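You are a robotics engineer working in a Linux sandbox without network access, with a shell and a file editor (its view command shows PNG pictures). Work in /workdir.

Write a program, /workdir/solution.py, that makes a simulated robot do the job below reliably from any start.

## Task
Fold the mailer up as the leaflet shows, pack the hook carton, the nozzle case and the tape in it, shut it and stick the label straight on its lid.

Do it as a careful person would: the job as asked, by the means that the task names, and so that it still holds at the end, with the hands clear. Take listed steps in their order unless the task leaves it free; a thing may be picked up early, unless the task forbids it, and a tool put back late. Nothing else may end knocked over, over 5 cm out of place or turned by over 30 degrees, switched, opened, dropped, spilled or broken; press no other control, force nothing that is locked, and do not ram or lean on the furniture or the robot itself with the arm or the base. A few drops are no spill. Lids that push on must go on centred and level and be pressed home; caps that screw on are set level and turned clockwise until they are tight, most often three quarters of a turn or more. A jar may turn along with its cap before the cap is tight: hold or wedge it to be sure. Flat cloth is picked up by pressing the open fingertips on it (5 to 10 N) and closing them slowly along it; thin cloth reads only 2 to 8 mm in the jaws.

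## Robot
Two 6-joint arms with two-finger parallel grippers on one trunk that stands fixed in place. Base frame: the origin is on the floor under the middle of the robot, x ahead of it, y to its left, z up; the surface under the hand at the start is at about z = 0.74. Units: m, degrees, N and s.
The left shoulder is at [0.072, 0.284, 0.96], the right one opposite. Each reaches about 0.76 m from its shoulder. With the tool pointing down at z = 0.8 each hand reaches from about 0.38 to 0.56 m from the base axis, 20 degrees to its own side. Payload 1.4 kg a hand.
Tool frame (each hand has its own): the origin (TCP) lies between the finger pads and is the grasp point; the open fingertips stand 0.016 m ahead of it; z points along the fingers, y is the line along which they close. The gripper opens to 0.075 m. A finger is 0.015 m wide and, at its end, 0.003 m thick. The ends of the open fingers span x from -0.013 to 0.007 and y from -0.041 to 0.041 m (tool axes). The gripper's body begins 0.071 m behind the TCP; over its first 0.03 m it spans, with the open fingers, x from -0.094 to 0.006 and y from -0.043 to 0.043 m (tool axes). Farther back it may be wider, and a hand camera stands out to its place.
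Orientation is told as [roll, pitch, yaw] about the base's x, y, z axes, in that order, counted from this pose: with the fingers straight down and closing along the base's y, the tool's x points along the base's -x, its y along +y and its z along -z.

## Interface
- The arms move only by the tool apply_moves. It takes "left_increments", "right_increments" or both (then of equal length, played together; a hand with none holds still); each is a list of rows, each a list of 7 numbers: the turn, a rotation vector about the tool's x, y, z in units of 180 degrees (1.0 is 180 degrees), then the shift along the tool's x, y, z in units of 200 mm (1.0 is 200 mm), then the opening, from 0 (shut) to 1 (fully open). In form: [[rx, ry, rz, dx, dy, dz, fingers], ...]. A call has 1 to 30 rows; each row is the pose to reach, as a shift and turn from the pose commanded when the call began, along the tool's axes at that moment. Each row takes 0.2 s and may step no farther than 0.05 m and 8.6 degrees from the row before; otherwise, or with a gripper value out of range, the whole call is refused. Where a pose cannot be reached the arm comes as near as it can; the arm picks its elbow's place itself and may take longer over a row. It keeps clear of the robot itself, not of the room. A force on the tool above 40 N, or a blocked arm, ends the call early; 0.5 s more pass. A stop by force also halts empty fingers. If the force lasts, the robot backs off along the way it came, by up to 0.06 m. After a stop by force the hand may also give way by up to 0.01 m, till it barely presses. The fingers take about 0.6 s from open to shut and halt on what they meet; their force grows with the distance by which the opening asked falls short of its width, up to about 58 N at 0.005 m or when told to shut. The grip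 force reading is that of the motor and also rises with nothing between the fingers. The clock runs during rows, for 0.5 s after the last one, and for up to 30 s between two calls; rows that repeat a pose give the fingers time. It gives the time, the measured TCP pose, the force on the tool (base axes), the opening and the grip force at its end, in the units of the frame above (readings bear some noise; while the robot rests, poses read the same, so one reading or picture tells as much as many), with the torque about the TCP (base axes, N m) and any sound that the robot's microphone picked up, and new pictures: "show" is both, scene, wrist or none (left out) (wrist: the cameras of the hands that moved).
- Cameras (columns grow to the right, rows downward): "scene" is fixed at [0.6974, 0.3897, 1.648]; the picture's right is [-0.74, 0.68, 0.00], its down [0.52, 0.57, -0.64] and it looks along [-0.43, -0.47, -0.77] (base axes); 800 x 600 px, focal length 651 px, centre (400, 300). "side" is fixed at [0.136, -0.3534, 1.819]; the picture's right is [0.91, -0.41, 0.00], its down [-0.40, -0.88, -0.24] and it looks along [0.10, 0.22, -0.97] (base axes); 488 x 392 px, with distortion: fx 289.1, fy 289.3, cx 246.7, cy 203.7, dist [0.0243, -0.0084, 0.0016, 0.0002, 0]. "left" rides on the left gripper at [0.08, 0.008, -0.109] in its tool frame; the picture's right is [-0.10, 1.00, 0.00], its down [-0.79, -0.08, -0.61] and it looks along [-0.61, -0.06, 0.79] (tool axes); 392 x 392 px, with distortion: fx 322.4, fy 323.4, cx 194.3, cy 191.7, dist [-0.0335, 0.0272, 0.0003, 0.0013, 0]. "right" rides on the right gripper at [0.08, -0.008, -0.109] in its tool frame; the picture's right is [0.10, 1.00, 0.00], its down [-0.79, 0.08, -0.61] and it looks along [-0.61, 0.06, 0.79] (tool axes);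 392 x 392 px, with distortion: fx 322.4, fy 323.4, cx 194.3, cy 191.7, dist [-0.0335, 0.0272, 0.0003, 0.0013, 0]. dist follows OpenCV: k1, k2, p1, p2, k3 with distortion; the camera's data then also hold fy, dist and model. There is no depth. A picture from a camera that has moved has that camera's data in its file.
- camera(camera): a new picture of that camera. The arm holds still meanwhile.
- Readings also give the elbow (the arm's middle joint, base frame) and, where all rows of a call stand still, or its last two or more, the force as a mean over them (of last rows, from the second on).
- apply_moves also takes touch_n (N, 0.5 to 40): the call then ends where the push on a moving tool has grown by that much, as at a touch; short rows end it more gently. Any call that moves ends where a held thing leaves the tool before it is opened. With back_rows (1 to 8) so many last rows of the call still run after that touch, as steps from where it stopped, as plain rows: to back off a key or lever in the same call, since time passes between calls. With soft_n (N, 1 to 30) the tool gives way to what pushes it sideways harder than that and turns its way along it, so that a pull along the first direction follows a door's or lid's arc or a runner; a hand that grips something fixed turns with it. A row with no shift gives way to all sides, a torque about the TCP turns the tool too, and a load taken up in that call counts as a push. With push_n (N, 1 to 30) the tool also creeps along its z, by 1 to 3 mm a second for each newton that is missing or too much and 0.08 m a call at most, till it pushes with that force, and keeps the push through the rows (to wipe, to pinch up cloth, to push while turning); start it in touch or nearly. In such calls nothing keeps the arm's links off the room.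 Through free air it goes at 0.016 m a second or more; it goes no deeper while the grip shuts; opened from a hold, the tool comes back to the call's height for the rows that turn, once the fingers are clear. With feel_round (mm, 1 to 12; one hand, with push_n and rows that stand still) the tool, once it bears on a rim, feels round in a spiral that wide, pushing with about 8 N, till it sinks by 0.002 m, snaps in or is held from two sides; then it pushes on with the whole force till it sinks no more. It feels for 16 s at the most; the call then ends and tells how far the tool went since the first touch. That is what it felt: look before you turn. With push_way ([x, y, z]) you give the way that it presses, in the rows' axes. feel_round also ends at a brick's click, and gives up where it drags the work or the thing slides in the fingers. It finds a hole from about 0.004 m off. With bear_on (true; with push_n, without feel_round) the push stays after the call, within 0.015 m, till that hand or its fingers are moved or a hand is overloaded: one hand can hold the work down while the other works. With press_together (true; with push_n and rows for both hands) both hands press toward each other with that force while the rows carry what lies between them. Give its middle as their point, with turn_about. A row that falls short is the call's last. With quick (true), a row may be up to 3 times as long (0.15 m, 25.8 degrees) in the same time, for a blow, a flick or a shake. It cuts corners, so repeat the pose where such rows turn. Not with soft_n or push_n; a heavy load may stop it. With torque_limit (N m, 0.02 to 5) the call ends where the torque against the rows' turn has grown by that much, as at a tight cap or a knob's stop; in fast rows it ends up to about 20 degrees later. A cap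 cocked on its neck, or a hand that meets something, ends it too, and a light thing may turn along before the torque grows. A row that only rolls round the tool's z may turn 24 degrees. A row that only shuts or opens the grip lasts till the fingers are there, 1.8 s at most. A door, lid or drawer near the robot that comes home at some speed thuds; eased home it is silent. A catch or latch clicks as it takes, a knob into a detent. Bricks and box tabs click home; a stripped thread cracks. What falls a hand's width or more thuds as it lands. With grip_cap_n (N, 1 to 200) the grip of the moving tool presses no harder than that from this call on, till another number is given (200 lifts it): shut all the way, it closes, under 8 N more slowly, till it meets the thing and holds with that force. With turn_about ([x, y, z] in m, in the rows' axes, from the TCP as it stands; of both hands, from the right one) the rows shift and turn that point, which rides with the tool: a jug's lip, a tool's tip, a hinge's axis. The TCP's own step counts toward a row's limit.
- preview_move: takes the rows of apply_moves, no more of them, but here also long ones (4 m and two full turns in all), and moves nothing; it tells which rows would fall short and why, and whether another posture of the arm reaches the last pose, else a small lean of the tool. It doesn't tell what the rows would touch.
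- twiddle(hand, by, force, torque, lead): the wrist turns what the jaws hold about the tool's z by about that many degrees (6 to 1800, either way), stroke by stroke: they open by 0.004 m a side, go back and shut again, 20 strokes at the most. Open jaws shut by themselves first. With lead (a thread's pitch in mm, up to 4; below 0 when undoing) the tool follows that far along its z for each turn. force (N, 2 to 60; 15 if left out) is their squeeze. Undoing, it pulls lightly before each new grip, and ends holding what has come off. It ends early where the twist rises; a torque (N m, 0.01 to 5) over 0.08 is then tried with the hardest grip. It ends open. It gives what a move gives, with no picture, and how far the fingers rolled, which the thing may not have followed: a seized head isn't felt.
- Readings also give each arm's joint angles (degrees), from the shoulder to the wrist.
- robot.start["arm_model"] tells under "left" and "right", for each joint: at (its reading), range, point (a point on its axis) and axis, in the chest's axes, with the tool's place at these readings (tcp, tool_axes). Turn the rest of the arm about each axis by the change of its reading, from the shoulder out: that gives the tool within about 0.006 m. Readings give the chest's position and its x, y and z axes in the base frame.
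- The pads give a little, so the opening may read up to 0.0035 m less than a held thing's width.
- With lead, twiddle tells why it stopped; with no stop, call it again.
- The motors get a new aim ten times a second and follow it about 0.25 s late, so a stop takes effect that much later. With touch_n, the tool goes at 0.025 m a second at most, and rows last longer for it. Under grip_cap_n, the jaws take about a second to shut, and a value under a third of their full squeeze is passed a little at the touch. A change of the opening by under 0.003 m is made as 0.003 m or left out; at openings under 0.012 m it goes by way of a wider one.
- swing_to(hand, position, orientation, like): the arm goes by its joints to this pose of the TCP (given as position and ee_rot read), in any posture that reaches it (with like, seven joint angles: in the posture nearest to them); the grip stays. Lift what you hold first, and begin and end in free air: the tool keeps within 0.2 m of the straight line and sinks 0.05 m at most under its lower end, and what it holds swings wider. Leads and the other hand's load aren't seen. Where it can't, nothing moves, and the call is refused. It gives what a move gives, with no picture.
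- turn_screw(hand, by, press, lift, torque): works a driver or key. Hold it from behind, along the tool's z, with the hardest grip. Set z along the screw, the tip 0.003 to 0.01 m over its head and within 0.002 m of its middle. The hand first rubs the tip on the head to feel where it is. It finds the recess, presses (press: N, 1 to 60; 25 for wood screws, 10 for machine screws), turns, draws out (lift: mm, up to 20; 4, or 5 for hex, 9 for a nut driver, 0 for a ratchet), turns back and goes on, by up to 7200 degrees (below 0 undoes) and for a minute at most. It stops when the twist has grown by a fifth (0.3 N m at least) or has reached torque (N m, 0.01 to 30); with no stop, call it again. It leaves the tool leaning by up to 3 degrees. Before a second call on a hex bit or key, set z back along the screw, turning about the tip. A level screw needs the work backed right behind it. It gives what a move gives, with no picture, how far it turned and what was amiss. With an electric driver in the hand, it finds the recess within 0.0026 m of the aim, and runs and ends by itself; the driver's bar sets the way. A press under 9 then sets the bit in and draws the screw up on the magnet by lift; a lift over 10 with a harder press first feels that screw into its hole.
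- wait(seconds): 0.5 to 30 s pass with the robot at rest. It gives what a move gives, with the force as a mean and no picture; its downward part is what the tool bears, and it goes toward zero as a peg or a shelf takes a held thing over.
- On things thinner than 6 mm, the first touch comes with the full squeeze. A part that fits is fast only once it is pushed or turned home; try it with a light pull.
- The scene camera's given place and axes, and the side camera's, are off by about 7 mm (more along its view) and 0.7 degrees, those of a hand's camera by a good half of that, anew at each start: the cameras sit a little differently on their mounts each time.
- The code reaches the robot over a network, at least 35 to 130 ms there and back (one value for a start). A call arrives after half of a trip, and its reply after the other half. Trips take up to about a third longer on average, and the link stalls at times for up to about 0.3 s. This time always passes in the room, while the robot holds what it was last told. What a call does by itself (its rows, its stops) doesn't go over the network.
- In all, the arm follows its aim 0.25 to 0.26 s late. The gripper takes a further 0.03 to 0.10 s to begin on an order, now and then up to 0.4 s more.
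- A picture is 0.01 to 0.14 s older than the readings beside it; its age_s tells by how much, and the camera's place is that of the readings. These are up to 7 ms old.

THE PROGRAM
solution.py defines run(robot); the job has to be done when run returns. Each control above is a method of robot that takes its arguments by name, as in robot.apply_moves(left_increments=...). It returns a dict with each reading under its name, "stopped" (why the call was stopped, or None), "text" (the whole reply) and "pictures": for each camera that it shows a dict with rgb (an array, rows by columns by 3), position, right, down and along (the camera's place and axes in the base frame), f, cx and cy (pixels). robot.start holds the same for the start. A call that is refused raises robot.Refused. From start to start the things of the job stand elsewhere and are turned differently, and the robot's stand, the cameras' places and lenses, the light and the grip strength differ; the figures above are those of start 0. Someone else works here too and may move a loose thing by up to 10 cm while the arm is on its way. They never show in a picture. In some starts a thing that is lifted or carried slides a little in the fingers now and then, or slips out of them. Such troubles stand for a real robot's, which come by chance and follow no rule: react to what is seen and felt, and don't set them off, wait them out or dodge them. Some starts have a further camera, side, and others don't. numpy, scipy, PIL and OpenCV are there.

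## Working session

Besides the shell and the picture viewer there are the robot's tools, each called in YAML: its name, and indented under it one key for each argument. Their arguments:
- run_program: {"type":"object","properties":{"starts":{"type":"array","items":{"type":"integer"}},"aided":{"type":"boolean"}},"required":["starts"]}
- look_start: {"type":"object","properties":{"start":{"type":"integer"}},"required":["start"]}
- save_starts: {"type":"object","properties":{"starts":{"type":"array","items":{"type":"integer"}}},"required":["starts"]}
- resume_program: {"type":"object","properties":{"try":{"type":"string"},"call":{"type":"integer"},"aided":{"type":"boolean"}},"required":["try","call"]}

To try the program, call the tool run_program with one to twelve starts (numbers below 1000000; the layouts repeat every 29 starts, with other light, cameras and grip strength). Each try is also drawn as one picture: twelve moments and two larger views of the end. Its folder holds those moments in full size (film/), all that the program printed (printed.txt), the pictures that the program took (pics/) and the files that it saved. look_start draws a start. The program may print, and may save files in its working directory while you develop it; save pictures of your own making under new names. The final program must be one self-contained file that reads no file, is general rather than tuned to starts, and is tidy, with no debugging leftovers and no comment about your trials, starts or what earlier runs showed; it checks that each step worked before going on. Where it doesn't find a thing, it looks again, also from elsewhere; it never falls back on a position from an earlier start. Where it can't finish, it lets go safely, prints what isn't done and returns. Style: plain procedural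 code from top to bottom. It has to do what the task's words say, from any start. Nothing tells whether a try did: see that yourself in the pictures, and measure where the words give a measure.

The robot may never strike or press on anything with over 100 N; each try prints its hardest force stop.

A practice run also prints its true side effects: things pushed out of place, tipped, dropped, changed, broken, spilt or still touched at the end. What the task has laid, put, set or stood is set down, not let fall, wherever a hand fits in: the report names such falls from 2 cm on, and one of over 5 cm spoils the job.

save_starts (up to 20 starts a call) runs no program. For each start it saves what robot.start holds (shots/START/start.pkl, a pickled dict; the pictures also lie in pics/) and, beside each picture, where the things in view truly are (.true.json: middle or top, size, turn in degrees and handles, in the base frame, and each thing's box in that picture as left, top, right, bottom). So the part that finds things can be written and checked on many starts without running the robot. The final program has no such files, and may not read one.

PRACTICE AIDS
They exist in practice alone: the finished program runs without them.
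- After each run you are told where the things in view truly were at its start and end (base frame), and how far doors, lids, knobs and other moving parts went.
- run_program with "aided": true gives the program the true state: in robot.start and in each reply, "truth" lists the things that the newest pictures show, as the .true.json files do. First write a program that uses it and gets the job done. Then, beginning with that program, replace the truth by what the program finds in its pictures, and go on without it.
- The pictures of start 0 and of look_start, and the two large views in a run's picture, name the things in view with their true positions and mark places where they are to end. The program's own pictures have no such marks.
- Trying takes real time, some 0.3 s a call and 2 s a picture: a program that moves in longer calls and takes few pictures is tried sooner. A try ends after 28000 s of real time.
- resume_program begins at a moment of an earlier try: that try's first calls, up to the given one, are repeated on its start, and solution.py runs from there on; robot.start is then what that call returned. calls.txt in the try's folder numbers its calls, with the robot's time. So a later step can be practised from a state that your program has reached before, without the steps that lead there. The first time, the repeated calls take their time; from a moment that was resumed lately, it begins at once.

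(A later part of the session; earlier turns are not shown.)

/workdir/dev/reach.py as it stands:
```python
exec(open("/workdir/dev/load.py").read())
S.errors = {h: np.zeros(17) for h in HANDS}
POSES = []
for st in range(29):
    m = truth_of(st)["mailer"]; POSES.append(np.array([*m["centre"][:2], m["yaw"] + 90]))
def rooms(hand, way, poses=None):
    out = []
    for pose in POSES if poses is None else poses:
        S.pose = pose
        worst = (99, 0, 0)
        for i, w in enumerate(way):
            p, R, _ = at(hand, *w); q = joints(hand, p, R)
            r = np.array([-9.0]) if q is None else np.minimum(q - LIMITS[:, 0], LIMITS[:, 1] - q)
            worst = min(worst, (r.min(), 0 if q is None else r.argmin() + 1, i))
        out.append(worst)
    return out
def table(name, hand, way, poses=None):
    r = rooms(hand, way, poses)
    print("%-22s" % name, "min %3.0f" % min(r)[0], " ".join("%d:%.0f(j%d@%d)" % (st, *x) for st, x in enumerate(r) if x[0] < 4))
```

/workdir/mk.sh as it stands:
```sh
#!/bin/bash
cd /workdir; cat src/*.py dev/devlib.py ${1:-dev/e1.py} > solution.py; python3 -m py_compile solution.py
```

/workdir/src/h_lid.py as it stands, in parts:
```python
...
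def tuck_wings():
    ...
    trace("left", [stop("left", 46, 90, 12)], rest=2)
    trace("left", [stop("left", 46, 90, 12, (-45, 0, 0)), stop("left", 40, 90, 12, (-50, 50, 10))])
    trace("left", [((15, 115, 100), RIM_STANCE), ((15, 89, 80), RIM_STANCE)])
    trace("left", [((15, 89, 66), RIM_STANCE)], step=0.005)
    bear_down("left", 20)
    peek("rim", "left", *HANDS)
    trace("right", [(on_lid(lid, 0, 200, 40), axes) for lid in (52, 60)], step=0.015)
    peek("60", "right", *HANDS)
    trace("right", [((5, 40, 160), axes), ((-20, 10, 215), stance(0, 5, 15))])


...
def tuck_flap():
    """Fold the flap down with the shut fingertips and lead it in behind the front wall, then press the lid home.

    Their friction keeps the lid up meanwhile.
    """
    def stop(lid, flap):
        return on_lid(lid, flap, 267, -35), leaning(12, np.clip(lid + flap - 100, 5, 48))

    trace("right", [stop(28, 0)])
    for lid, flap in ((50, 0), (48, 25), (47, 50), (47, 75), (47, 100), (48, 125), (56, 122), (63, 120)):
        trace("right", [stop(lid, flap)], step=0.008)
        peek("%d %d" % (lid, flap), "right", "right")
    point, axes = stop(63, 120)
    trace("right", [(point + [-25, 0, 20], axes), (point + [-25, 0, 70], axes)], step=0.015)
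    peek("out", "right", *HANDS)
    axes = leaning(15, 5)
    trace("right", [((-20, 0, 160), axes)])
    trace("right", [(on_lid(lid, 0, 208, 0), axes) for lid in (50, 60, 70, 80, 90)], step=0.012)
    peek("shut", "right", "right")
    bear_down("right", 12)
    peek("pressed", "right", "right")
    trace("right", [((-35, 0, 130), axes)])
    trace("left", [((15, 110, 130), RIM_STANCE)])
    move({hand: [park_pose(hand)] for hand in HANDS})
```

```bash
cd /workdir && cat dev/devlib.py dev/e2.py dev/geo.py
```

```text
# ---------------------------------------------------------------- dev only
import pickle, time, os
np.set_printoptions(precision=1, suppress=True, linewidth=200)
LOG = []
_T0 = time.time()
_look0 = look
def look(name):
    r = S.robot.camera(camera=name)
    v = View(name, hand_camera(name, reading(name)) if name in HANDS else S.fixed[name], r["pictures"][name]["rgb"])
    S.truth = r.get("truth")
    LOG.append(dict(tag=getattr(S, "tag", ""), name=name, cam=tuple(v.camera), rgb=v.rgb, truth=S.truth, t=S.last["t"], hands={h: (*where(h), S.last[h + "_opening"]) for h in HANDS}, pose=getattr(S, "pose", None), folds=dict(getattr(S, "folds", {}))))
    return v
def dump():
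    pickle.dump(LOG, open("log.pkl", "wb"))
class Counting:
    def __init__(self, robot, n=0): self.r = robot; self.n = n; self.start = robot.start
    def __getattr__(self, k):
        f = getattr(self.r, k)
        if k == "Refused": return f
        def g(**kw):
            self.n += 1
            return f(**kw)
        return g
def checkpoint(name):
    d = {k: v for k, v in vars(S).items() if k != "robot"}
    d["last"] = {k: v for k, v in d["last"].items() if k != "pictures"}
    d["fixed"] = {k: tuple(v) for k, v in S.fixed.items()}; d["mount"] = {k: tuple(v) for k, v in S.mount.items()}
    d["calls"] = S.robot.n
    pickle.dump(d, open(f"ck_{name}.pkl", "wb"))
    print("CK", name, "call", S.robot.n, "t", S.last["t"], "wall %.0f" % (time.time() - _T0))
def restore(robot, path):
    vars(S).update(pickle.load(open(path, "rb")))
    S.fixed = {k: Camera(*v) for k, v in S.fixed.items()}; S.mount = {k: Camera(*v) for k, v in S.mount.items()}
    S.robot = Counting(robot, S.calls); S.heard = []
def local(p):
    o, A = frame_of(S.pose)
    return A.T @ (p - o) * 1000
def rep(tag, *hands):
    o, A = frame_of(S.pose)
    for h in hands or HANDS:
        p, R = where(h); pa, Ra = aim(h)
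        print(tag, h[0], "tip", local(p + R @ TIP), "lag", A.T @ (p + R @ TIP - pa - Ra @ TIP) * 1000, "rot", A.T @ turn_of(R @ Ra.T), "F", A.T @ S.last[h + "_ft_force"], "op %.1f" % (S.last[h + "_opening"] * 1000), S.last["stopped"] or "", *[l for l in S.last["text"].split("\n") if "reach" in l or "sound" in l or "click" in l])
def angles(tag, *cams):
    S.tag = tag; T = {}
    for c in cams or ("scene",):
        look(c)
        T.update({t["name"]: t for t in S.truth or []})
    m = T.get("mailer")
    short = lambda n: "".join(w[0] for w in n.split()[1:]).upper()
    print(tag, "TRUE", m and (np.round(np.array(m["centre"]) * 1000), m["yaw"] + 90, m["tilt"]), " ".join("%s=%.0f" % (short(n), t["now"]) for n, t in sorted(T.items()) if "now" in t and abs(t["now"]) > 1))
    return T
def tell(tag, *hands):
    T = {t["name"]: t for t in S.last.get("truth") or []}
    m = T.get("mailer")
    short = lambda n: "".join(w[0] for w in n.split()[1:]).upper()
    print(tag, "t%.0f" % S.last["t"], m and ((local(np.array(m["centre"]))[:2]), "%.0f" % (m["yaw"] + 90 - S.pose[2]), m["tilt"]), " ".join("%s=%.0f" % (short(n), t["now"]) for n, t in sorted(T.items()) if "now" in t and abs(t["now"]) > 1))
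    for h in hands: rep("   ", h)
    return T
_move0 = move
def move(ways, **kw):
    for h, way in ways.items():
        r = [round(room(h, *read_pose(h, *w[:2]))) for w in way]
        if min(r) < 3: print("ROOM", h, r)
    ok = _move0(ways, **kw)
    if not ok:
        print("SHORT", S.last["stopped"], [l for l in S.last["text"].split("\n") if "reach" in l])
        if not kw.get("touch_n"): dump(); raise SystemExit
    return ok
_send0 = send
def send(rows, **kw):
    r = _send0(rows, **kw)
    if S.last["stopped"]: print("STOP", S.last["stopped"][:70])
    for l in S.last["text"].split("\n"):
        if any(k in l for k in ("sound", "click", "heard", "thud")): print("SOUND", l)
    return r
FULL = {"front": "front wall", "back": "back wall", "lid": "lid", "flap": "tuck flap"}
for _h in HANDS: FULL.update({_h + " front ear": _h + " front ear", _h + " back ear": _h + " back ear", _h + " wing": _h + " lid wing", _h + " outer": _h + " outer wall", _h + " top": _h + " wall top", _h + " inner": _h + " inner wall"})
def true_state(*cams):
    T = {}
    for c in cams or ("scene", "side"):
        look(c); T.update({t["name"]: t for t in S.truth or []})
    m = T["mailer"]; pose = np.array([*m["centre"][:2], (m["yaw"] + 90 + 90) % 180 - 90])
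    piv = [T["mailer " + n] for n in ("back wall", "front wall") if "mailer " + n in T]
    if not hasattr(S, "gauge"): S.gauge = S.pose - pose
    folds = dict(getattr(S, "folds", {}))
    folds.update({k: T["mailer " + n]["now"] for k, n in FULL.items() if "mailer " + n in T})
    S.fresh = {k for k, n in FULL.items() if "mailer " + n in T}
    if "back" not in S.fresh:
        for n, lid in (("lid", 0), ("left lid wing", 0.45), ("right lid wing", 0.45), ("tuck flap", 0.62)):
            if "mailer " + n in T and (not lid or abs(folds.get("lid", 0)) < 5):
                d = turn(Z, -pose[2]) @ (np.array(T["mailer " + n]["pivot"]) - [*pose[:2], 0.7415])
                folds["back"] = np.degrees(np.arctan2(d[2], d[0] - 0.054)) - lid * folds.get("lid", 0); S.fresh.add("back"); break
    return pose + S.gauge, folds, m["tilt"], T
def cheat(tag="", *cams):
    S.tag = tag
    pose, S.folds, tilt, S.T = true_state(*cams)
    print(tag, "t%.0f" % S.last["t"], "moved", local(np.r_[pose[:2], TABLE])[:2], "%.0f" % (pose[2] - S.pose[2]), "tilt", tilt, " ".join("%s=%.0f%s" % ("".join(w[0] for w in k.split()).upper() if " " in k else k, v, "" if k in S.fresh else "?") for k, v in S.folds.items() if abs(v) > 2))
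    S.pose = pose
def preview(hand, stops):
    p0, R0 = S.command[hand]; rows = []
    for st in stops:
        p, R, op = at(hand, *st); p, R = read_pose(hand, p, R)
        rows.append([*(turn_of(R0.T @ R) / 180), *(R0.T @ (p - p0) / 0.2), op / JAW])
    return S.robot.preview_move(**{hand + "_increments": rows})

def locate(tag=""):
    cheat(tag)

def fine(tag=""):
    S.tag = tag; f = true_state("scene")[1]
    print(tag, " ".join("%s=%.1f" % ("".join(w[0] for w in k.split()).upper() if " " in k else k, v) for k, v in f.items() if abs(v) > 2 and k in S.fresh))

def peek(tag, cam, *hands):
    S.tag = tag; look(cam)
    short = lambda n: "".join(w[0] for w in n.split()[1:]).upper()
    print(tag, " ".join("%s=%.1f" % (short(t["name"]), t["now"]) for t in sorted(S.truth or [], key=lambda t: t["name"]) if "now" in t and abs(t["now"]) > 2))
    for h in hands: rep("    ", h); print("       grip %.1f" % S.last[h + "_grip_force"])
def cheat_item(name):
    T = true_state()[3]; t = T[name]; m = T["mailer"]
    c = np.array(t["centre"]); g = S.gauge
    p = np.r_[m["centre"][:2], 0] + np.r_[g[:2], 0] + turn(Z, g[2]) @ (c - np.r_[m["centre"][:2], 0])
    return p, t["yaw"] + g[2]
def show_items():
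    T = S.T
    for n in GOODS:
        if n in T:
            m = T["mailer"]; t = T[n]
            print("  ", n, turn(Z, -m["yaw"] - 90) @ (np.array(t["centre"]) - [*m["centre"][:2], TABLE]) * 1000, "yaw %.0f" % ((t["yaw"] - m["yaw"]) % 180 - 90), "tilt", t["tilt"])
def run(robot):
    restore(robot, "/workdir/runs/078_start28/ck_i.pkl")
    locate()
    tuck_wings(); locate("wings"); checkpoint("j")
    tuck_flap(); locate("shut"); checkpoint("k")
    dump()
exec(open("/workdir/dev/reach.py").read())
def grid(*r): return np.stack(np.meshgrid(*[np.linspace(a, b, max(2, int(abs(b - a) / s) + 1)) for a, b, s in r], indexing="ij"), -1).reshape(-1, 3)
def shell(*r):
    g = grid(*r); lo, hi = g.min(0), g.max(0)
    return g[((g == lo) | (g == hi)).any(1)]
_house = shell((-94, 6, 7), (-43, 43, 7), (-101, -71, 7))
_cyl = np.array([[-44 + 31 * np.cos(a), 31 * np.sin(a), z] for a in np.arange(0, 6.28, 0.3) for z in np.arange(-200, -100, 8)])
_cam = shell((-17, 17, 7), (-17, 17, 7), (-25, 3, 7)) @ turn(Y, -37.5).T + [80, 0, -109]
_brk = shell((0, 75, 8), (-10, 10, 10), (-130, -118, 12))
_ball = np.array([[np.cos(a) * np.cos(b), np.sin(a) * np.cos(b), np.sin(b)] for a in np.arange(0, 6.28, 0.35) for b in np.arange(-1.4, 1.5, 0.35)])
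def finger_pts(op, start=0):
    P = []
    for d in np.arange(start, 87, 3.0):
        x0 = max(-7 - d * 0.84, -62); t = 3 + d * 0.19
        for x in np.linspace(x0, 7, max(2, int((7 - x0) / 4))):
            for s in (1, -1): P += [[x, s * op / 2, 16 - d], [x, s * (op / 2 + t), 16 - d]]
    return np.array(P)
_F = {}; FEEDER = False
def hand_parts(hand, w):
    """points in the mailer frame (mm)"""
    p, R, op = at(hand, *w); o, A = frame_of(S.pose)
    k = round(op * 1000)
    if k not in _F: _F[k] = finger_pts(k)
    f = lambda P: (P @ R.T + (p - o) * 1000) @ A
    parts = dict(finger=f(_F[k]), house=f(_house), cyl=f(_cyl), cam=f(np.vstack([_cam, _brk])))
    q = joints(hand, p, R)
    if q is not None:
        s = SIGN[hand]; Rq = turn(Z, -s * q[0]); pp = np.array([0.06, 0.3 * s, 0.96]) + 0.02 * Rq[:, 0]
        Rq = Rq @ turn(Y, q[1]); el = pp + UPPER_ARM * Rq[:, 2]; Rq = Rq @ turn(Y, q[2]); j4 = el + Rq @ [-FOREARM[1], 0, FOREARM[0]]
        Rq = Rq @ turn(Y, q[3]); j5 = j4 + WRIST_LINK * Rq[:, 2]
        C = [j5 + Rq[:, 0] * t for t in (-0.05, -0.025, 0, 0.02)] + [j4, (j4 + j5) / 2] + [el + (j4 - el) * t for t in np.arange(0.3, 1, 0.12)]
        parts["arm"] = (np.vstack([c * 1000 + _ball * 38 for c in C]) - o * 1000) @ A
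    return parts, q
def panel_dist(P, name, placed):
    R, p = placed[name]; L = (P - p) @ R; poly = np.array(PANELS[name][3], float)
    dz = np.abs(L[:, 2] - 1.5) - 1.5
    a = poly; b = np.roll(poly, -1, 0); d = b - a
    t = np.clip(((L[:, None, :2] - a) * d).sum(-1) / (d * d).sum(-1), 0, 1)
    e = np.linalg.norm(L[:, None, :2] - a - t[..., None] * d, axis=-1).min(1)
    y = L[:, 1:2]; cross = ((a[:, 1] > y) != (b[:, 1] > y)) & (L[:, :1] < a[:, 0] + (y - a[:, 1]) * d[:, 0] / np.where(d[:, 1] == 0, 1e-9, d[:, 1]))
    e = np.where(cross.sum(1) % 2 == 1, 0, e)
    return np.hypot(e, np.maximum(dz, 0)).min()
def clear(hand, w, folds, skip=()):
    """sorted list of (clearance, part, against)"""
    parts, q = hand_parts(hand, w); placed = placings(folds); o, A = frame_of(S.pose); out = []
    for k, P in parts.items():
        if k != "finger": out.append(((P[:, 2] - np.where((P[:, 1] < -150) & ((P[:, 0] > 60) | (P[:, 1] < -235)), 20, 3)).min(), k, "table"))
        W = P @ A.T + o * 1000
        out.append((np.hypot(np.maximum(W[:, 0] - 140, 0), np.maximum(np.abs(W[:, 2] - 895) - 25, 0)).min() - 35, k, "body"))
        if hand == "left" and FEEDER: out.append((np.hypot(np.maximum(255 - P[:, 1], 0), np.maximum(P[:, 2] - 78, 0)).min(), k, "feeder"))
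        for n in PANELS:
            if k == "finger" and n.replace(hand + " ", "") in skip: continue
            R, p = placed[n]; c = R @ np.r_[np.mean(PANELS[n][3], 0), 0] + p
            Q = P[np.linalg.norm(P - c, axis=1) < 150]
            if len(Q): out.append((panel_dist(Q, n, placed), k, n))
    return sorted(out), q
def qroom(q): return (-9, 0) if q is None else min(zip(np.minimum(q - LIMITS[:, 0], LIMITS[:, 1] - q), range(1, 7)))
def check(tag, hand, w, folds, skip=()):
    c, q = clear(hand, w, folds, skip)
    print("%-10s" % tag, "room %3.0f j%d" % qroom(q), None if q is None else q.round(), "; ".join("%.0f %s/%s" % x for x in c[:3]))
def draw(items, name="a", size=380, views=((0, 0), (90, 0), (0, 90))):
    """items: list of (folds, {hand: waypoint}); orthographic views (azimuth, elevation)"""
    rows = []
    for az, el in views:
        V = turn(X, el) @ np.array([[0, -1, 0], [0, 0, -1], [1, 0, 0]]) @ turn(Z, az); row = []
        for folds, hands in items:
            im = np.full((size, size, 3), 255, np.uint8); k = size / 520
            px = lambda P: np.int32(((np.atleast_2d(P) - [20, 0, 110]) @ V.T)[:, :2] * k + size / 2)
            for h, w in hands.items():
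                for part, P in hand_parts(h, w)[0].items():
                    col = dict(finger=(0, 0, 220), house=(90, 90, 90), cyl=(150, 150, 150), cam=(220, 0, 0), arm=(190, 210, 190))[part]
                    for x, y in px(P):
                        if 0 <= x < size and 0 <= y < size: im[y, x] = col
            for n, (R, p) in placings(folds).items():
                poly = np.array(PANELS[n][3], float); cv2.polylines(im, [px(np.c_[poly, np.full(len(poly), 1.5)] @ R.T + p)], True, (30, 110, 170), 1)
            row.append(im)
        rows.append(np.hstack(row))
    cv2.imwrite(f"/workdir/v/{name}.png", np.vstack(rows))
def worst(tag, hand, way, poses, skip=()):
    """way: list of (folds, waypoint); prints the worst room over poses and the worst clearances"""
    for i, (folds, w) in enumerate(way):
        rs = []; cs = []
        for pose in poses:
            S.pose = np.array(pose, float); c, q = clear(hand, w, folds, skip); rs.append((*qroom(q), pose)); cs += c[:4]
        seen = {}
        for c in sorted(cs): seen.setdefault(c[1:], c)
        print("%-8s %d" % (tag, i), "room %3.0f j%d %s" % min(rs), "|", "; ".join("%.0f %s/%s" % x for x in list(seen.values())[:3]))
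WORK = [(0.38, 0, 0), (0.38, -0.11, 0), (0.38, 0.07, 0), (0.42, -0.1, 0), (0.42, 0.06, 0)]
def up(w, dz): return (np.asarray(w[0]) + [0, 0, dz], *w[1:])
from scipy.spatial import cKDTree
def gap(wl, wr):
    A, B = hand_parts("left", wl)[0], hand_parts("right", wr)[0]
    return min((cKDTree(P).query(Q)[0].min(), a, b) for a, P in A.items() for b, Q in B.items())
```

```bash
cd /workdir && sed -i 's/np.clip(lid + flap - 100, 5, 48)/np.clip(lid + flap - 100, 20, 48)/; s/trace("right", \[stop(28, 0)\])/trace("right", [stop(31, 0)])/; s/((-20, 10, 215), stance(0, 5, 15))/((-20, 10, 215), stance(0, 20, 15))/' src/h_lid.py && ./mk.sh dev/e2.py && cat dev/reach.py dev/show.py dev/load.py && cat src/b_cam.py
```

```text
exec(open("/workdir/dev/load.py").read())
S.errors = {h: np.zeros(17) for h in HANDS}
POSES = []
for st in range(29):
    m = truth_of(st)["mailer"]; POSES.append(np.array([*m["centre"][:2], m["yaw"] + 90]))
def rooms(hand, way, poses=None):
    out = []
    for pose in POSES if poses is None else poses:
        S.pose = pose
        worst = (99, 0, 0)
        for i, w in enumerate(way):
            p, R, _ = at(hand, *w); q = joints(hand, p, R)
            r = np.array([-9.0]) if q is None else np.minimum(q - LIMITS[:, 0], LIMITS[:, 1] - q)
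            worst = min(worst, (r.min(), 0 if q is None else r.argmin() + 1, i))
        out.append(worst)
    return out
def table(name, hand, way, poses=None):
    r = rooms(hand, way, poses)
    print("%-22s" % name, "min %3.0f" % min(r)[0], " ".join("%d:%.0f(j%d@%d)" % (st, *x) for st, x in enumerate(r) if x[0] < 4))
import sys, pickle, cv2, numpy as np, glob
run = sorted(glob.glob(f"/workdir/runs/{sys.argv[1]}*"))[-1]
L = pickle.load(open(run + "/log.pkl", "rb"))
if len(sys.argv) == 2:
    print([(i, e["tag"], e["name"]) for i, e in enumerate(L)]); sys.exit()
idx = eval("list(" + sys.argv[2] + ")") if sys.argv[2] != "all" else range(len(L))
size = int(sys.argv[3]) if len(sys.argv) > 3 else 392
cols = int(sys.argv[4]) if len(sys.argv) > 4 else 4
sys.path.insert(0, "/workdir/dev"); exec(open("/workdir/dev/load.py").read())
ims = []
for i in idx:
    e = L[i]; im = e["rgb"][..., ::-1]
    if e["name"] in ("scene", "side"):
        cam = Camera(*e["cam"]); c = np.array([e["pose"][0] + 0.02, e["pose"][1], 0.8]); q = project(cam, c)
        r = cam.focal[0] * 0.22 / np.linalg.norm(c - cam.p)
        M = np.array([[size / 2 / r, 0, size / 2 - q[0] * size / 2 / r], [0, size / 2 / r, size / 2 - q[1] * size / 2 / r]])
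        im = cv2.warpAffine(im, M, (size, size), flags=cv2.INTER_CUBIC)
    else: im = cv2.resize(im[::-1, ::-1], (size, size), interpolation=cv2.INTER_CUBIC)
    im = np.ascontiguousarray(im); cv2.putText(im, f"{i % len(L)} {e['tag']} {e['name']}", (3, 14), 0, 0.5, (0, 0, 255), 1); ims.append(im)
while len(ims) % cols and len(ims) > cols: ims.append(ims[0] * 0)
cv2.imwrite("/workdir/v/a.png", np.vstack([np.hstack(ims[i:i + cols]) for i in range(0, len(ims), cols)]))
import glob
exec("".join(open(f).read() for f in sorted(glob.glob("/workdir/src/*.py"))))
import pickle, json, sys, time
np.set_printoptions(precision=1, suppress=True, linewidth=200)
def start_of(st): return pickle.load(open(f"/workdir/shots/{st}/start.pkl", "rb"))
def truth_of(st):
    T = {}
    for f in glob.glob(f"/workdir/shots/{st}/pics/*.true.json"):
        for t in json.load(open(f))["things"]: T[t["name"]] = t
    return T
# ---------------------------------------------------------------- cameras

Camera = namedtuple("Camera", "p R focal centre dist")
View = namedtuple("View", "name camera rgb")


def camera_of(picture):
    axes = Rotation.from_matrix(np.column_stack([picture[k] for k in ("right", "down", "along")])).as_matrix()
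    return Camera(np.array(picture["position"], float), axes,
                  np.array([picture["f"], picture.get("fy", picture["f"])]),
                  np.array([picture["cx"], picture["cy"]]), np.array(picture.get("dist", np.zeros(5)), float))


def nudged(camera, change):
    """The camera shifted (mm) and turned (degrees) along its parent's axes."""
    return camera._replace(p=camera.p + change[:3] / 1000, R=turn(change[3:], 1) @ camera.R)


def hand_camera(hand, read, errors=None):
    e = S.errors[hand] if errors is None else errors
    p, R = true_pose(hand, *read, e)
    mount = nudged(S.mount[hand], e[11:])
    return mount._replace(p=p + R @ mount.p, R=R @ mount.R)


def project(camera, points):
    """Pixels of points; those behind the camera or far outside its view land off the picture."""
    local = (points - camera.p) @ camera.R
    depth = np.maximum(local[..., 2], 1e-3)
    x, y = np.clip(local[..., 0] / depth, -1.5, 1.5), np.clip(local[..., 1] / depth, -1.5, 1.5)
    k1, k2, p1, p2, k3 = camera.dist
    r2 = x * x + y * y
    gain = 1 + r2 * (k1 + r2 * (k2 + r2 * k3))
    bent = np.stack([x * gain + 2 * p1 * x * y + p2 * (r2 + 2 * x * x),
                     y * gain + p1 * (r2 + 2 * y * y) + 2 * p2 * x * y], -1)
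    return bent * camera.focal + camera.centre


def look(name):
    rgb = S.robot.camera(camera=name)["pictures"][name]["rgb"]
    return View(name, hand_camera(name, reading(name)) if name in HANDS else S.fixed[name], rgb)


def top_view(view, centre, z, half, cell):
    """The picture laid onto a level plane: rows run along x, columns along y. Also where it has data."""
    steps = np.arange(-round(half / cell), round(half / cell) + 1) * cell
    x, y = np.meshgrid(centre[0] + steps, centre[1] + steps, indexing="ij")
    pixels = project(view.camera, np.stack([x, y, np.full_like(x, z)], -1)).astype(np.float32)
    seen = ((pixels >= 0) & (pixels <= np.array(view.rgb.shape[1::-1]) - 1)).all(-1)
    return cv2.remap(view.rgb, pixels[..., 0], pixels[..., 1], cv2.INTER_LINEAR).astype(np.float32), seen


# ---------------------------------------------------------------- the flat blank

BOARD = 0.003
# Left half of the blank's outline (u, v in mm), in runs that have card on their right.
OUTLINE = [
    [(-118.5, 11), (-118.5, 89)],
    [(-116.5, 91), (-114.8, 115.3), (-100.6, 139.5), (-60, 139.5)],
    [(-55.1, 143), (-55.1, 158)],
    [(-51.2, 160), (-47.8, 227.3), (-42, 227.3)],
    [(-14, 227.3), (14, 227.3)],
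    [(42, 227.3), (47.8, 227.3), (51.2, 160)],
    [(55.1, 158), (55.1, 143)],
    [(60, 139.5), (100.6, 139.5), (114.8, 115.3), (115.7, 104)],
    [(127.4, 102.8), (135.4, 113.6), (148.6, 126.4), (165.3, 138), (196.8, 138), (216.5, 84)],
    [(226, 77.5), (263, 77.5), (272.6, 74.4), (279.5, 67.4), (282.8, 58), (282.8, 0)]]
SLOTS = [[(17, 84.5), (39, 84.5)], [(39, 89), (17, 89)], [(-39, 84.5), (-17, 84.5)], [(-17, 89), (-39, 89)]]


def frame_of(pose):
    """Origin and axes of the mailer from its x, y and yaw."""
    return np.array([pose[0], pose[1], TABLE]), turn(Z, pose[2])


def outline_points(pose):
    """Points along the flat blank's upper edge, and the way out of the card at each."""
    points, normals = [], []
    for line in OUTLINE + SLOTS:
        for a, b in zip(np.array(line[:-1], float), np.array(line[1:], float)):
            length, along = np.linalg.norm(b - a), unit(b - a)
            count = max(1, int((length - 3) / 4))
            for distance in 1.5 + (length - 3) * (np.arange(count) + 0.5) / count:
                for mirror in ([1, 1, 1], [1, -1, 1]):
                    points.append(np.r_[(a + distance * along) / 1000, BOARD] * mirror)
                    normals.append(np.r_[-along[1], along[0], 0] * mirror)
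    origin, axes = frame_of(pose)
    return np.array(points) @ axes.T + origin, np.array(normals) @ axes.T


def find_blank(views):
    """Rough x, y and yaw of the blank, by sliding its shape over the card-coloured part of the table."""
    cell, half, centre = 0.005, 0.7, (0.4, 0.0)
    votes = 0
    for view in views:
        rgb, seen = top_view(view, centre, TABLE, half, cell)
        warmth, bright = np.log((rgb[..., 0] + 5) / (rgb[..., 2] + 5)), rgb.mean(-1)
        lit = seen & (bright > 70)
        warmth -= np.percentile(warmth[lit], 25)
        votes = votes + (lit & (warmth > 0.25) & (warmth < 0.9)) * 1.0 - (lit & (warmth < 0.18) & (bright < 215))
    side = np.array([corner for line in OUTLINE for corner in line]) / 1000
    shape = np.vstack([side, side[::-1] * [1, -1]])
    best = (-np.inf, None)
    for yaw in range(-60, 61, 2):
        inside = np.zeros((131, 131), np.uint8)
        cv2.fillPoly(inside, [np.int32((shape @ turn(Z, yaw)[:2, :2].T / cell + 65)[:, ::-1] * 16)], 1, shift=4)
        rim = cv2.dilate(inside, np.ones((11, 11), np.uint8)) - inside
        score = cv2.filter2D(np.float32(votes), -1, np.float32(inside) - 1.5 * rim, borderType=cv2.BORDER_CONSTANT)
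        row, column = np.unravel_index(score.argmax(), score.shape)
        if score.max() / inside.sum() > best[0]:
            best = (score.max() / inside.sum(), np.r_[centre + np.array([row, column]) * cell - half, yaw])
    return best


def fit_outline(view, pose, reach=40):
    """The camera's true place that puts the blank's outline on its edges in the picture.

    Gives the camera, the covariance of its place (mm, degrees) and how many edge points agree.
    """
    smooth = cv2.GaussianBlur(np.float32(view.rgb), (0, 0), 0.7)
    warmth, bright = smooth[..., 0] - smooth[..., 2], smooth.mean(-1)
    points, normals = outline_points(pose)
    change = np.zeros(6)
    for span in [r for r in (40, 25, 15, 8, 5, 3, 3) if r <= reach]:
        camera = nudged(view.camera, change)
        pixels = project(camera, points)
        along = project(camera, points + 0.001 * np.cross(normals, Z)) - pixels
        out = np.c_[-along[:, 1], along[:, 0]] / (np.linalg.norm(along, axis=1, keepdims=True) + 1e-9)
        out *= np.sign(((project(camera, points + 0.001 * normals) - pixels) * out).sum(1, keepdims=True))
        offsets = np.arange(-span - 3, span + 3.01, 0.5)
        line = (pixels[:, None] + offsets[:, None] * out[:, None])[..., ::-1].transpose(2, 0, 1)
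        warm, light = (map_coordinates(layer, line, order=1, cval=np.nan) for layer in (warmth, bright))
        drop = np.nan_to_num((warm[:, 4:-8] - warm[:, 8:-4]) * (light[:, 12:] > 70) * (light[:, :-12] > 90))
        shift, strength = peak(drop, offsets[6:-6])
        found = strength > 15
        if found.sum() < 20:
            return view.camera, None, 0
        edge = (pixels + shift[:, None] * out)[found]

        def misses(x):
            return ((project(nudged(view.camera, x), points[found]) - edge) * out[found]).sum(1)

        prior = np.diag([1 / 20 ** 2] * 3 + [1 / 6 ** 2] * 3) * max(1, span / 3) ** 3
        change, covariance = robust_steps(misses, change, prior, max(0.5, span / 5))
    return nudged(view.camera, change), covariance, int((np.abs(misses(change)) < 0.7).sum())


def peak(profiles, offsets):
    """Place and height of each row's highest value; no height where that lies at an end."""
    rows, top = np.arange(len(profiles)), profiles.argmax(1)
    inner = np.clip(top, 1, profiles.shape[1] - 2)
    before, height, after = (profiles[rows, inner + k] for k in (-1, 0, 1))
    fraction = np.clip(0.5 * (before - after) / np.minimum(before + after - 2 * height, -1e-6), -1, 1)
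    return offsets[inner] + fraction * (offsets[1] - offsets[0]), height * (top == inner)


def robust_steps(misses, x, prior, scale, count=4):
    """Gauss-Newton steps that give little weight to misses far over the scale."""
    for _ in range(count):
        miss = misses(x)
        slopes = np.column_stack([(misses(x + 0.01 * e) - miss) / 0.01 for e in np.eye(len(x))])
        weight = 1 / (1 + (miss / scale) ** 2)
        normal = slopes.T @ (weight[:, None] * slopes) + prior
        x = x - np.linalg.solve(normal, slopes.T @ (weight * miss) + prior @ x)
    return x, np.linalg.inv(normal)


# ---------------------------------------------------------------- calibration

FINGERTIPS = np.array([[0.006, -0.039, 0.016], [0.006, 0.039, 0.016]])
ERROR_SIZES = np.array([2] * 6 + [6] * 3 + [0.7] * 2 + [4] * 3 + [0.7] * 3, float)


def fingertip_pixels(hand, views):
    """The ends of the open fingers: they stay dark while the background changes."""
    lightest = np.sort([np.float32(view.rgb).mean(-1) for view in views], 0)[-len(views) // 3]
    tips = []
    for guess in project(S.mount[hand], FINGERTIPS):
        left, top = np.int32(guess) - 40
        patch = cv2.resize(lightest[top:top + 85, left:left + 80], None, fx=4, fy=4, interpolation=cv2.INTER_CUBIC)
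        dark = patch < (np.percentile(patch, 3) + np.median(patch[:100])) / 2
        _, labels, boxes, _ = cv2.connectedComponentsWithStats(np.uint8(dark))
        finger = 1 + boxes[1:, cv2.CC_STAT_AREA].argmax()
        end = boxes[finger, cv2.CC_STAT_TOP]
        tips.append([left + (np.where(labels[end + 8] == finger)[0].mean() + 0.5) / 4 - 0.5, top + end / 4 - 0.5])
    return np.array(tips)


def viewing_poses(hand, pose):
    """Tool poses of many kinds from which the hand's camera sees much of the blank."""
    s, (origin, axes) = SIGN[hand], frame_of(pose)
    poses = []
    for u, v, yaw, ahead, inward in [
            (50, 70, -15, 0, 0), (60, 30, 20, -25, 0), (30, 60, 45, 15, 10), (80, 60, 60, -10, 30), (20, 20, 85, 0, 0),
            (40, 60, 90, 30, -5), (60, 90, 115, -10, -10), (70, 20, 110, 10, 35), (40, 100, 55, 5, -20)]:
        R = axes @ turn(Y, -ahead) @ turn(X, -s * inward) @ turn(Z, -s * yaw) @ DOWN
        target = origin + axes @ [u / 1000, s * v / 1000, 0]
        toward_shoulder = unit([0.06, 0.3 * s, TABLE] - target)
        sight = R @ [-0.5, 0, 0.866]
        for retreat in np.arange(0, 0.16, 0.02):
            camera = target + retreat * toward_shoulder + sight * 0.25 / sight[2]
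            p = camera - R @ S.mount[hand].p
            if room(hand, p, R) > 5 and camera[0] > 0.2 and p[2] > TABLE + 0.09:
                poses.append((p, R))
                break
    return poses


def survey(hand, pose):
    """Look at the blank from all round; for each view the reading and the camera's place in the mailer's frame."""
    origin, axes = frame_of(pose)
    views, sightings = [], []
    for p, R in viewing_poses(hand, pose):
        go(hand, p, R, JAW, step=0.045, rest=1)
        views.append(look(hand))
        camera, covariance, count = fit_outline(views[-1], pose)
        if count >= 50:
            spread = np.kron(np.eye(2), axes)
            covariance = spread.T @ covariance @ spread * 0.3 + np.diag([1.0] * 3 + [0.04] * 3)
            sightings.append((reading(hand), axes.T @ (camera.p - origin), axes.T @ camera.R,
                              np.linalg.cholesky(np.linalg.inv(covariance)).T))
    if len(sightings) < 4:
        raise Failed("the mailer is not seen well enough by the %s hand" % hand)
    return sightings, fingertip_pixels(hand, views)


def calibrate(pose, surveys):
    """Set both arms' errors from their surveys, and give the mailer's pose in the frame that they then share."""
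    def misses(x):
        origin, axes = frame_of(pose + x[:3] * [0.001, 0.001, 1])
        parts = [x[:3] / [15, 15, 2]]
        for hand, errors in zip(HANDS, x[3:].reshape(2, -1)):
            sightings, tips = surveys[hand]
            parts += [errors / ERROR_SIZES, (project(nudged(S.mount[hand], errors[11:]), FINGERTIPS) - tips).ravel() / 0.5]
            for read, p, R, weight in sightings:
                camera = hand_camera(hand, read, errors)
                parts.append(weight @ np.r_[(axes.T @ (camera.p - origin) - p) * 1000, turn_of(axes.T @ camera.R @ R.T)])
        return np.concatenate(parts)

    fit = least_squares(misses, np.zeros(37), loss="soft_l1", f_scale=2.0, diff_step=None, max_nfev=25)
    S.errors = dict(zip(HANDS, fit.x[3:].reshape(2, -1)))
    return pose + fit.x[:3] * [0.001, 0.001, 1]


def find_mailer():
    """Find the blank and use it as the target that calibrates the arms and the fixed cameras."""
    move({hand: [park_pose(hand)] for hand in HANDS}, step=0.045)
    views = [look(name) for name in S.fixed]
    score, pose = find_blank(views)
    surveys = {}
    for hand in HANDS:
        surveys[hand] = survey(hand, pose)
        go(hand, *park_pose(hand), step=0.045)
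    S.pose = calibrate(pose, surveys)
    for view in views:
        camera, _, count = fit_outline(view, S.pose, reach=15)
        if count >= 80:
            S.fixed[view.name] = camera
```

resume_program:
  try: "082_start28"
  call: 304
  aided: true

```text
start 28: the program ran to its end; ended at 457 s after 55 calls; force stops 0; side effects: none; picture: runs/083_start28/film.png
truly, at the start (base frame, m): mailer middle [0.33, 0.002, 0.741], turned -86.0 degrees; hook carton middle [0.574, -0.285, 0.752], turned -83.0 degrees; mailer inside top [0.334, 0.002, 0.743], turned -86.0 degrees; nozzle case middle [0.494, -0.289, 0.752], turned -93.0 degrees; tape middle [0.414, -0.293, 0.752], turned 93.0 degrees; label middle [0.349, 0.374, 0.815], turned -88.0 degrees; mailer left outer wall middle [0.321, 0.127, 0.741], turned to -0.0 degrees (shut 90.0, open 0.0); mailer left wall top middle [0.319, 0.163, 0.741], turned to 0.0 degrees (shut 90.0, open 0.0); mailer left back ear middle [0.407, 0.121, 0.741], turned to 0.0 degrees (shut 90.0, open 0.0); mailer left front ear middle [0.237, 0.109, 0.741], turned to -0.0 degrees (shut 90.0, open 0.0); mailer left inner wall middle [0.316, 0.198, 0.741], turned to 0.0 degrees (shut 90.0, open 0.0); mailer back wall middle [0.416, 0.007, 0.741], turned to -0.0 degrees (shut 90.0, open 0.0); mailer front wall middle [0.244, -0.004, 0.741], turned to 0.0 degrees (shut 90.0, open 0.0); mailer left lid wing middle [0.494, 0.119, 0.741], turned to 0.0 degrees (shut 90.0, open 0.0); mailer lid middle [0.501, 0.013, 0.741], turned to -0.0 degrees (shut 90.0, open 0.0); mailer right outer wall middle [0.338, -0.124, 0.741], turned to -0.0 degrees (shut 90.0, open 0.0)
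truly, at the end (base frame, m): mailer middle [0.462, -0.017, 0.741], turned -90.0 degrees; mailer inside top [0.466, -0.017, 0.743], turned -90.0 degrees; nozzle case middle [0.463, -0.009, 0.751], turned -4.0 degrees; tape middle [0.464, -0.066, 0.751], turned 89.0 degrees; label middle [0.349, 0.374, 0.815], turned -88.0 degrees; label feeder middle [0.386, 0.375, 0.777], turned -88.0 degrees; order tray middle [0.494, -0.289, 0.746], turned -87.0 degrees; mailer right wall top middle [0.462, -0.107, 0.807], turned to 81.1 degrees (shut 90.0, open 0.0); mailer right lid wing middle [0.457, -0.1, 0.805], turned to 88.6 degrees (shut 90.0, open 0.0); mailer right outer wall middle [0.462, -0.111, 0.774], turned to 89.6 degrees (shut 90.0, open 0.0); mailer right inner wall middle [0.462, -0.104, 0.776], turned to 98.2 degrees (shut 90.0, open 0.0); mailer left wall top middle [0.462, 0.073, 0.807], turned to 80.5 degrees (shut 90.0, open 0.0); mailer left lid wing middle [0.457, 0.065, 0.805], turned to 88.6 degrees (shut 90.0, open 0.0); mailer tuck flap middle [0.391, -0.017, 0.858], turned to 0.7 degrees (shut 90.0, open 0.0); mailer left outer wall middle [0.462, 0.076, 0.774], turned to 89.6 degrees (shut 90.0, open 0.0); mailer left inner wall middle [0.462, 0.069, 0.776], turned to 98.8 degrees (shut 90.0, open 0.0)
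truly, parts that move: mailer left outer wall turns from 90 (shut) to 0 (open) degrees: -0 at the start, -0 to 90.4 on the way, 89.6 at the end; mailer left wall top turns from 90 (shut) to 0 (open) degrees: 0 at the start, 0 to 80.5 on the way, 80.5 at the end; mailer left back ear turns from 90 (shut) to 0 (open) degrees: 0 at the start, 0 to 0 on the way, 0 at the end; mailer left front ear turns from 90 (shut) to 0 (open) degrees: -0 at the start, -0 to 90 on the way, 90 at the end; mailer left inner wall turns from 90 (shut) to 0 (open) degrees: 0 at the start, 0 to 98.8 on the way, 98.8 at the end; mailer back wall turns from 90 (shut) to 0 (open) degrees: -0 at the start, -0 to 91.2 on the way, 91.2 at the end; mailer front wall turns from 90 (shut) to 0 (open) degrees: 0 at the start, 0 to 89.6 on the way, 89.6 at the end; mailer left lid wing turns from 90 (shut) to 0 (open) degrees: 0 at the start, -4.1 to 90.3 on the way, 88.6 at the end
r tip [-55.3  35.8 164.4] lag [3.5 0.8 1.8] rot [ 0.1 -0.8 -0.2] F [4.5 4.1 0.8] op 0.0 
       grip 43.4
48 25 BW=91.2 FW=89.4 LIW=98.8 LLW=88.9 LOW=90.4 LWT=80.5 L=54.1 RIW=98.2 RLW=88.3 TF=3.7
     r tip [-62.4  36.2 153. ] lag [2.9 1.2 2.8] rot [ 0.4 -1.  -0.3] F [2.4 1.9 1.6] op 0.0 
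       grip 43.5
47 50 BW=91.2 FW=89.4 LIW=98.8 LLW=88.9 LOW=90.4 LWT=80.5 L=59.1 RIW=98.2 RLW=88.4 TF=3.7
     r tip [-62.5  37.  138.1] lag [3.7 2.  4.7] rot [ 0.7 -1.2 -0.3] F [ 1.6 -0.4  1.8] op 0.0 
       grip 43.9
47 75 BW=91.2 FW=89.4 LIW=98.8 LLW=89.0 LOW=90.4 LWT=80.5 L=66.7 RLW=88.6 RWT=81.1 TF=3.6
     r tip [-59.6  37.7 118.2] lag [0.9 2.7 3. ] rot [ 0.7 -0.3 -0.2] F [-0.9 -0.6  3.2] op 0.0 
       grip 44.1
47 100 BW=91.2 FW=89.4 LIW=98.8 LLW=89.0 LOW=90.4 LWT=80.5 L=70.9 RIW=98.2 RLW=88.7 ROW=89.6
     r tip [-44.1  36.6 106.3] lag [3.6 1.6 5.2] rot [ 0.8 -0.8 -0.5] F [2.1 1.4 0.7] op 0.0 
       grip 44.2
48 125 BW=90.6 FW=89.4 LIW=98.8 LLW=89.1 LOW=90.4 LWT=80.5 L=79.6 RIW=98.2 RLW=88.8 ROW=89.6
     r tip [-35.8  31.9  91.4] lag [-5.3 -3.1 -1. ] rot [-0.9  0.8  0.7] F [-4.9 -3.4  3.2] op 0.0 
       grip 43.9
56 122 BW=90.5 FW=89.4 LIW=98.8 LLW=89.1 LOW=90.4 LWT=80.5 L=85.2 RIW=98.2 RLW=88.9 ROW=89.6 RWT=81.1
     r tip [-38.3  32.4  81.5] lag [-2.6 -2.6  1. ] rot [-0.6  0.4  0.5] F [-1.9 -1.7  3.3] op 0.0 
       grip 43.7
63 120 BW=90.3 FW=89.6 LIW=98.8 LLW=89.1 LOW=90.4 LWT=80.5 L=88.9 RIW=98.2 RLW=89.0 ROW=89.6 RWT=81.1
     r tip [-38.3  32.3  74.2] lag [-0.  -2.7  4.8] rot [-0.6 -0.3  0.2] F [-3.9 -2.8  7.1] op 0.0 
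       grip 43.6
out BW=90.3 FW=89.6 LIW=98.8 LLW=89.0 LOW=90.4 LWT=80.5 L=65.3 RIW=98.2 RLW=88.5 ROW=89.6
     l tip [11.4 91.9 66.6] lag [ 2.9 -2.8  7.3] rot [-1.1 -0.8 -0. ] F [-0.3  3.4  8.9] op 0.0 
       grip 43.9
     r tip [-63.8  35.7 139.1] lag [-0.5  0.7 -0.3] rot [-0.1  0.   0.2] F [-0.2 -0.1 -2.1] op 0.0 
       grip 43.8
shut BW=91.2 FW=89.6 LIW=98.8 LLW=89.1 LOW=90.4 LWT=80.5 L=87.9 RIW=98.2 RLW=89.0 ROW=89.6 RWT=81.1
     r tip [-35.1  -0.4  71.3] lag [ 0.4 -0.4  3.8] rot [ 0.1 -0.2  0.2] F [ 1.3 -0.4  3.2] op 0.0 
       grip 44.0
pressed BW=91.2 FW=89.6 LIW=98.8 LLW=89.1 LOW=90.4 LWT=80.5 L=87.9 RIW=98.2 RLW=89.0 ROW=89.6 RWT=81.1
     r tip [-35.1  -0.4  71.3] lag [ 0.4 -0.4  3.8] rot [ 0.1 -0.2  0.2] F [ 1.3 -0.4  3.2] op 0.0 
       grip 44.0
shut t457 moved [ 9.1 -2.7] 2 tilt 0 LFE=90? LO=90 LT=80 LI=99 RFE=90? RO=90 RT=81 RI=98 back=91? lid=31? RBE=90? RW=89 front=89? LBE=90? LW=89
CK k call 359 t 457.0 wall 138
```

```bash
cd /workdir && cat runs/083_start28/printed.txt | cut -c1-170 | head -40; python3 dev/show.py 083
```

```text
 t396 moved [-2.1 -0.8] -2 tilt 0 LFE=90? LO=90 LT=80 LI=99? RFE=90? RO=90 RT=81 RI=98 back=89 RBE=90? RW=-16 front=89? LBE=90?
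41 BW=91.2 FW=89.4 LLW=90.3 LOW=89.7 LWT=80.5 L=38.8 RIW=98.2 RLW=90.9 ROW=89.6 RWT=81.1 TF=-5.0
     l tip [-16.1  80.7  99.6] lag [ 1.5 -1.2  2.4] rot [-0.2 -0.1 -0. ] F [0.4 0.2 2.2] op 2.1 
       grip 56.7
     r tip [-14.8 -85.8  89.6] lag [-1.5 -3.9 -0.9] rot [-0.6  0.5 -0.7] F [ 1.7 -0.8  1.1] op 2.1 
       grip 57.2
touch BW=91.2 FW=89.4 LLW=89.1 LOW=89.6 LWT=80.5 L=44.1 RIW=98.2 RLW=88.1 ROW=89.6 RWT=81.1 TF=-4.4
     l tip [-20.3  82.6  92.7] lag [ 1.3 -0.4  1.9] rot [ 0.2 -0.1 -0.3] F [ 0.  -1.4  1.2] op 2.1 
       grip 57.0
     r tip [  3.5 -40.2 129.3] lag [ 0.7 -0.2 -0.1] rot [ 0.3 -0.   0.1] F [5.1 0.8 0. ] op 0.0 
       grip 43.8
rim BW=91.2 FW=89.4 LIW=98.8 LLW=88.8 LOW=90.4 LWT=80.5 L=41.6 RIW=98.2 RLW=88.0 ROW=89.6 RWT=81.1
     l tip [12.7 88.  66.4] lag [-2.3 -1.   7. ] rot [-0.7  0.3 -0.1] F [-4.1  4.6 11.9] op 0.0 
       grip 44.7
     r tip [  4.7 -38.9 129.7] lag [1.9 1.1 0.3] rot [ 0.5 -0.4  0.1] F [1.4 0.1 0.8] op 0.0 
       grip 43.5
60 BW=91.2 FW=89.4 LIW=98.8 LLW=88.9 LOW=90.4 LWT=80.5 L=55.5 RIW=98.2 RLW=88.3 ROW=89.6 RWT=81.1
     l tip [12.7 88.  66.6] lag [-2.3 -1.   7.2] rot [-0.7  0.3 -0.1] F [-3.6  4.2 12.4] op 0.0 
       grip 43.4
     r tip [ -5.7 -36.6 112.3] lag [10.1  3.4  4.3] rot [ 1.1 -2.6  0.4] F [6.1 2.9 3.1] op 0.0 
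       grip 44.3
wings t433 moved [ 3.8 -5.5] -2 tilt 0 LFE=90? LO=90 LT=80 LI=99 RFE=90? RO=90 RT=81 RI=98 back=91 lid=31 RBE=90? RW=87 front=89 LBE=90? LW=88
CK j call 331 t 432.7 wall 88
50 0 BW=91.2 FW=89.4 LFE=90.0 LIW=98.8 LLW=88.9 LOW=90.4 LWT=80.5 L=49.1 RLW=88.2 TF=3.3
     r tip [-55.3  35.8 164.4] lag [3.5 0.8 1.8] rot [ 0.1 -0.8 -0.2] F [4.5 4.1 0.8] op 0.0 
       grip 43.4
48 25 BW=91.2 FW=89.4 LIW=98.8 LLW=88.9 LOW=90.4 LWT=80.5 L=54.1 RIW=98.2 RLW=88.3 TF=3.7
     r tip [-62.4  36.2 153. ] lag [2.9 1.2 2.8] rot [ 0.4 -1.  -0.3] F [2.4 1.9 1.6] op 0.0 
       grip 43.5
47 50 BW=91.2 FW=89.4 LIW=98.8 LLW=88.9 LOW=90.4 LWT=80.5 L=59.1 RIW=98.2 RLW=88.4 TF=3.7
     r tip [-62.5  37.  138.1] lag [3.7 2.  4.7] rot [ 0.7 -1.2 -0.3] F [ 1.6 -0.4  1.8] op 0.0 
       grip 43.9
47 75 BW=91.2 FW=89.4 LIW=98.8 LLW=89.0 LOW=90.4 LWT=80.5 L=66.7 RLW=88.6 RWT=81.1 TF=3.6
     r tip [-59.6  37.7 118.2] lag [0.9 2.7 3. ] rot [ 0.7 -0.3 -0.2] F [-0.9 -0.6  3.2] op 0.0 
       grip 44.1
47 100 BW=91.2 FW=89.4 LIW=98.8 LLW=89.0 LOW=90.4 LWT=80.5 L=70.9 RIW=98.2 RLW=88.7 ROW=89.6
     r tip [-44.1  36.6 106.3] lag [3.6 1.6 5.2] rot [ 0.8 -0.8 -0.5] F [2.1 1.4 0.7] op 0.0 
       grip 44.2
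48 125 BW=90.6 FW=89.4 LIW=98.8 LLW=89.1 LOW=90.4 LWT=80.5 L=79.6 RIW=98.2 RLW=88.8 ROW=89.6
     r tip [-35.8  31.9  91.4] lag [-5.3 -3.1 -1. ] rot [-0.9  0.8  0.7] F [-4.9 -3.4  3.2] op 0.0 
[(0, '', 'scene'), (1, '', 'side'), (2, '41', 'scene'), (3, 'touch', 'scene'), (4, 'rim', 'left'), (5, '60', 'right'), (6, 'wings', 'scene'), (7, 'wings', 'side'), (8, '50 0', 'right'), (9, '48 25', 'right'), (10, '47 50', 'right'), (11, '47 75', 'right'), (12, '47 100', 'right'), (13, '48 125', 'right'), (14, '56 122', 'right'), (15, '63 120', 'right'), (16, 'out', 'right'), (17, 'shut', 'right'), (18, 'pressed', 'right'), (19, 'shut', 'scene'), (20, 'shut', 'side')]
```

```bash
cd /workdir && python3 dev/show.py 083 "[2,3,6,8,10,12,13,19]" 392 4
```

```text
(no output)
```

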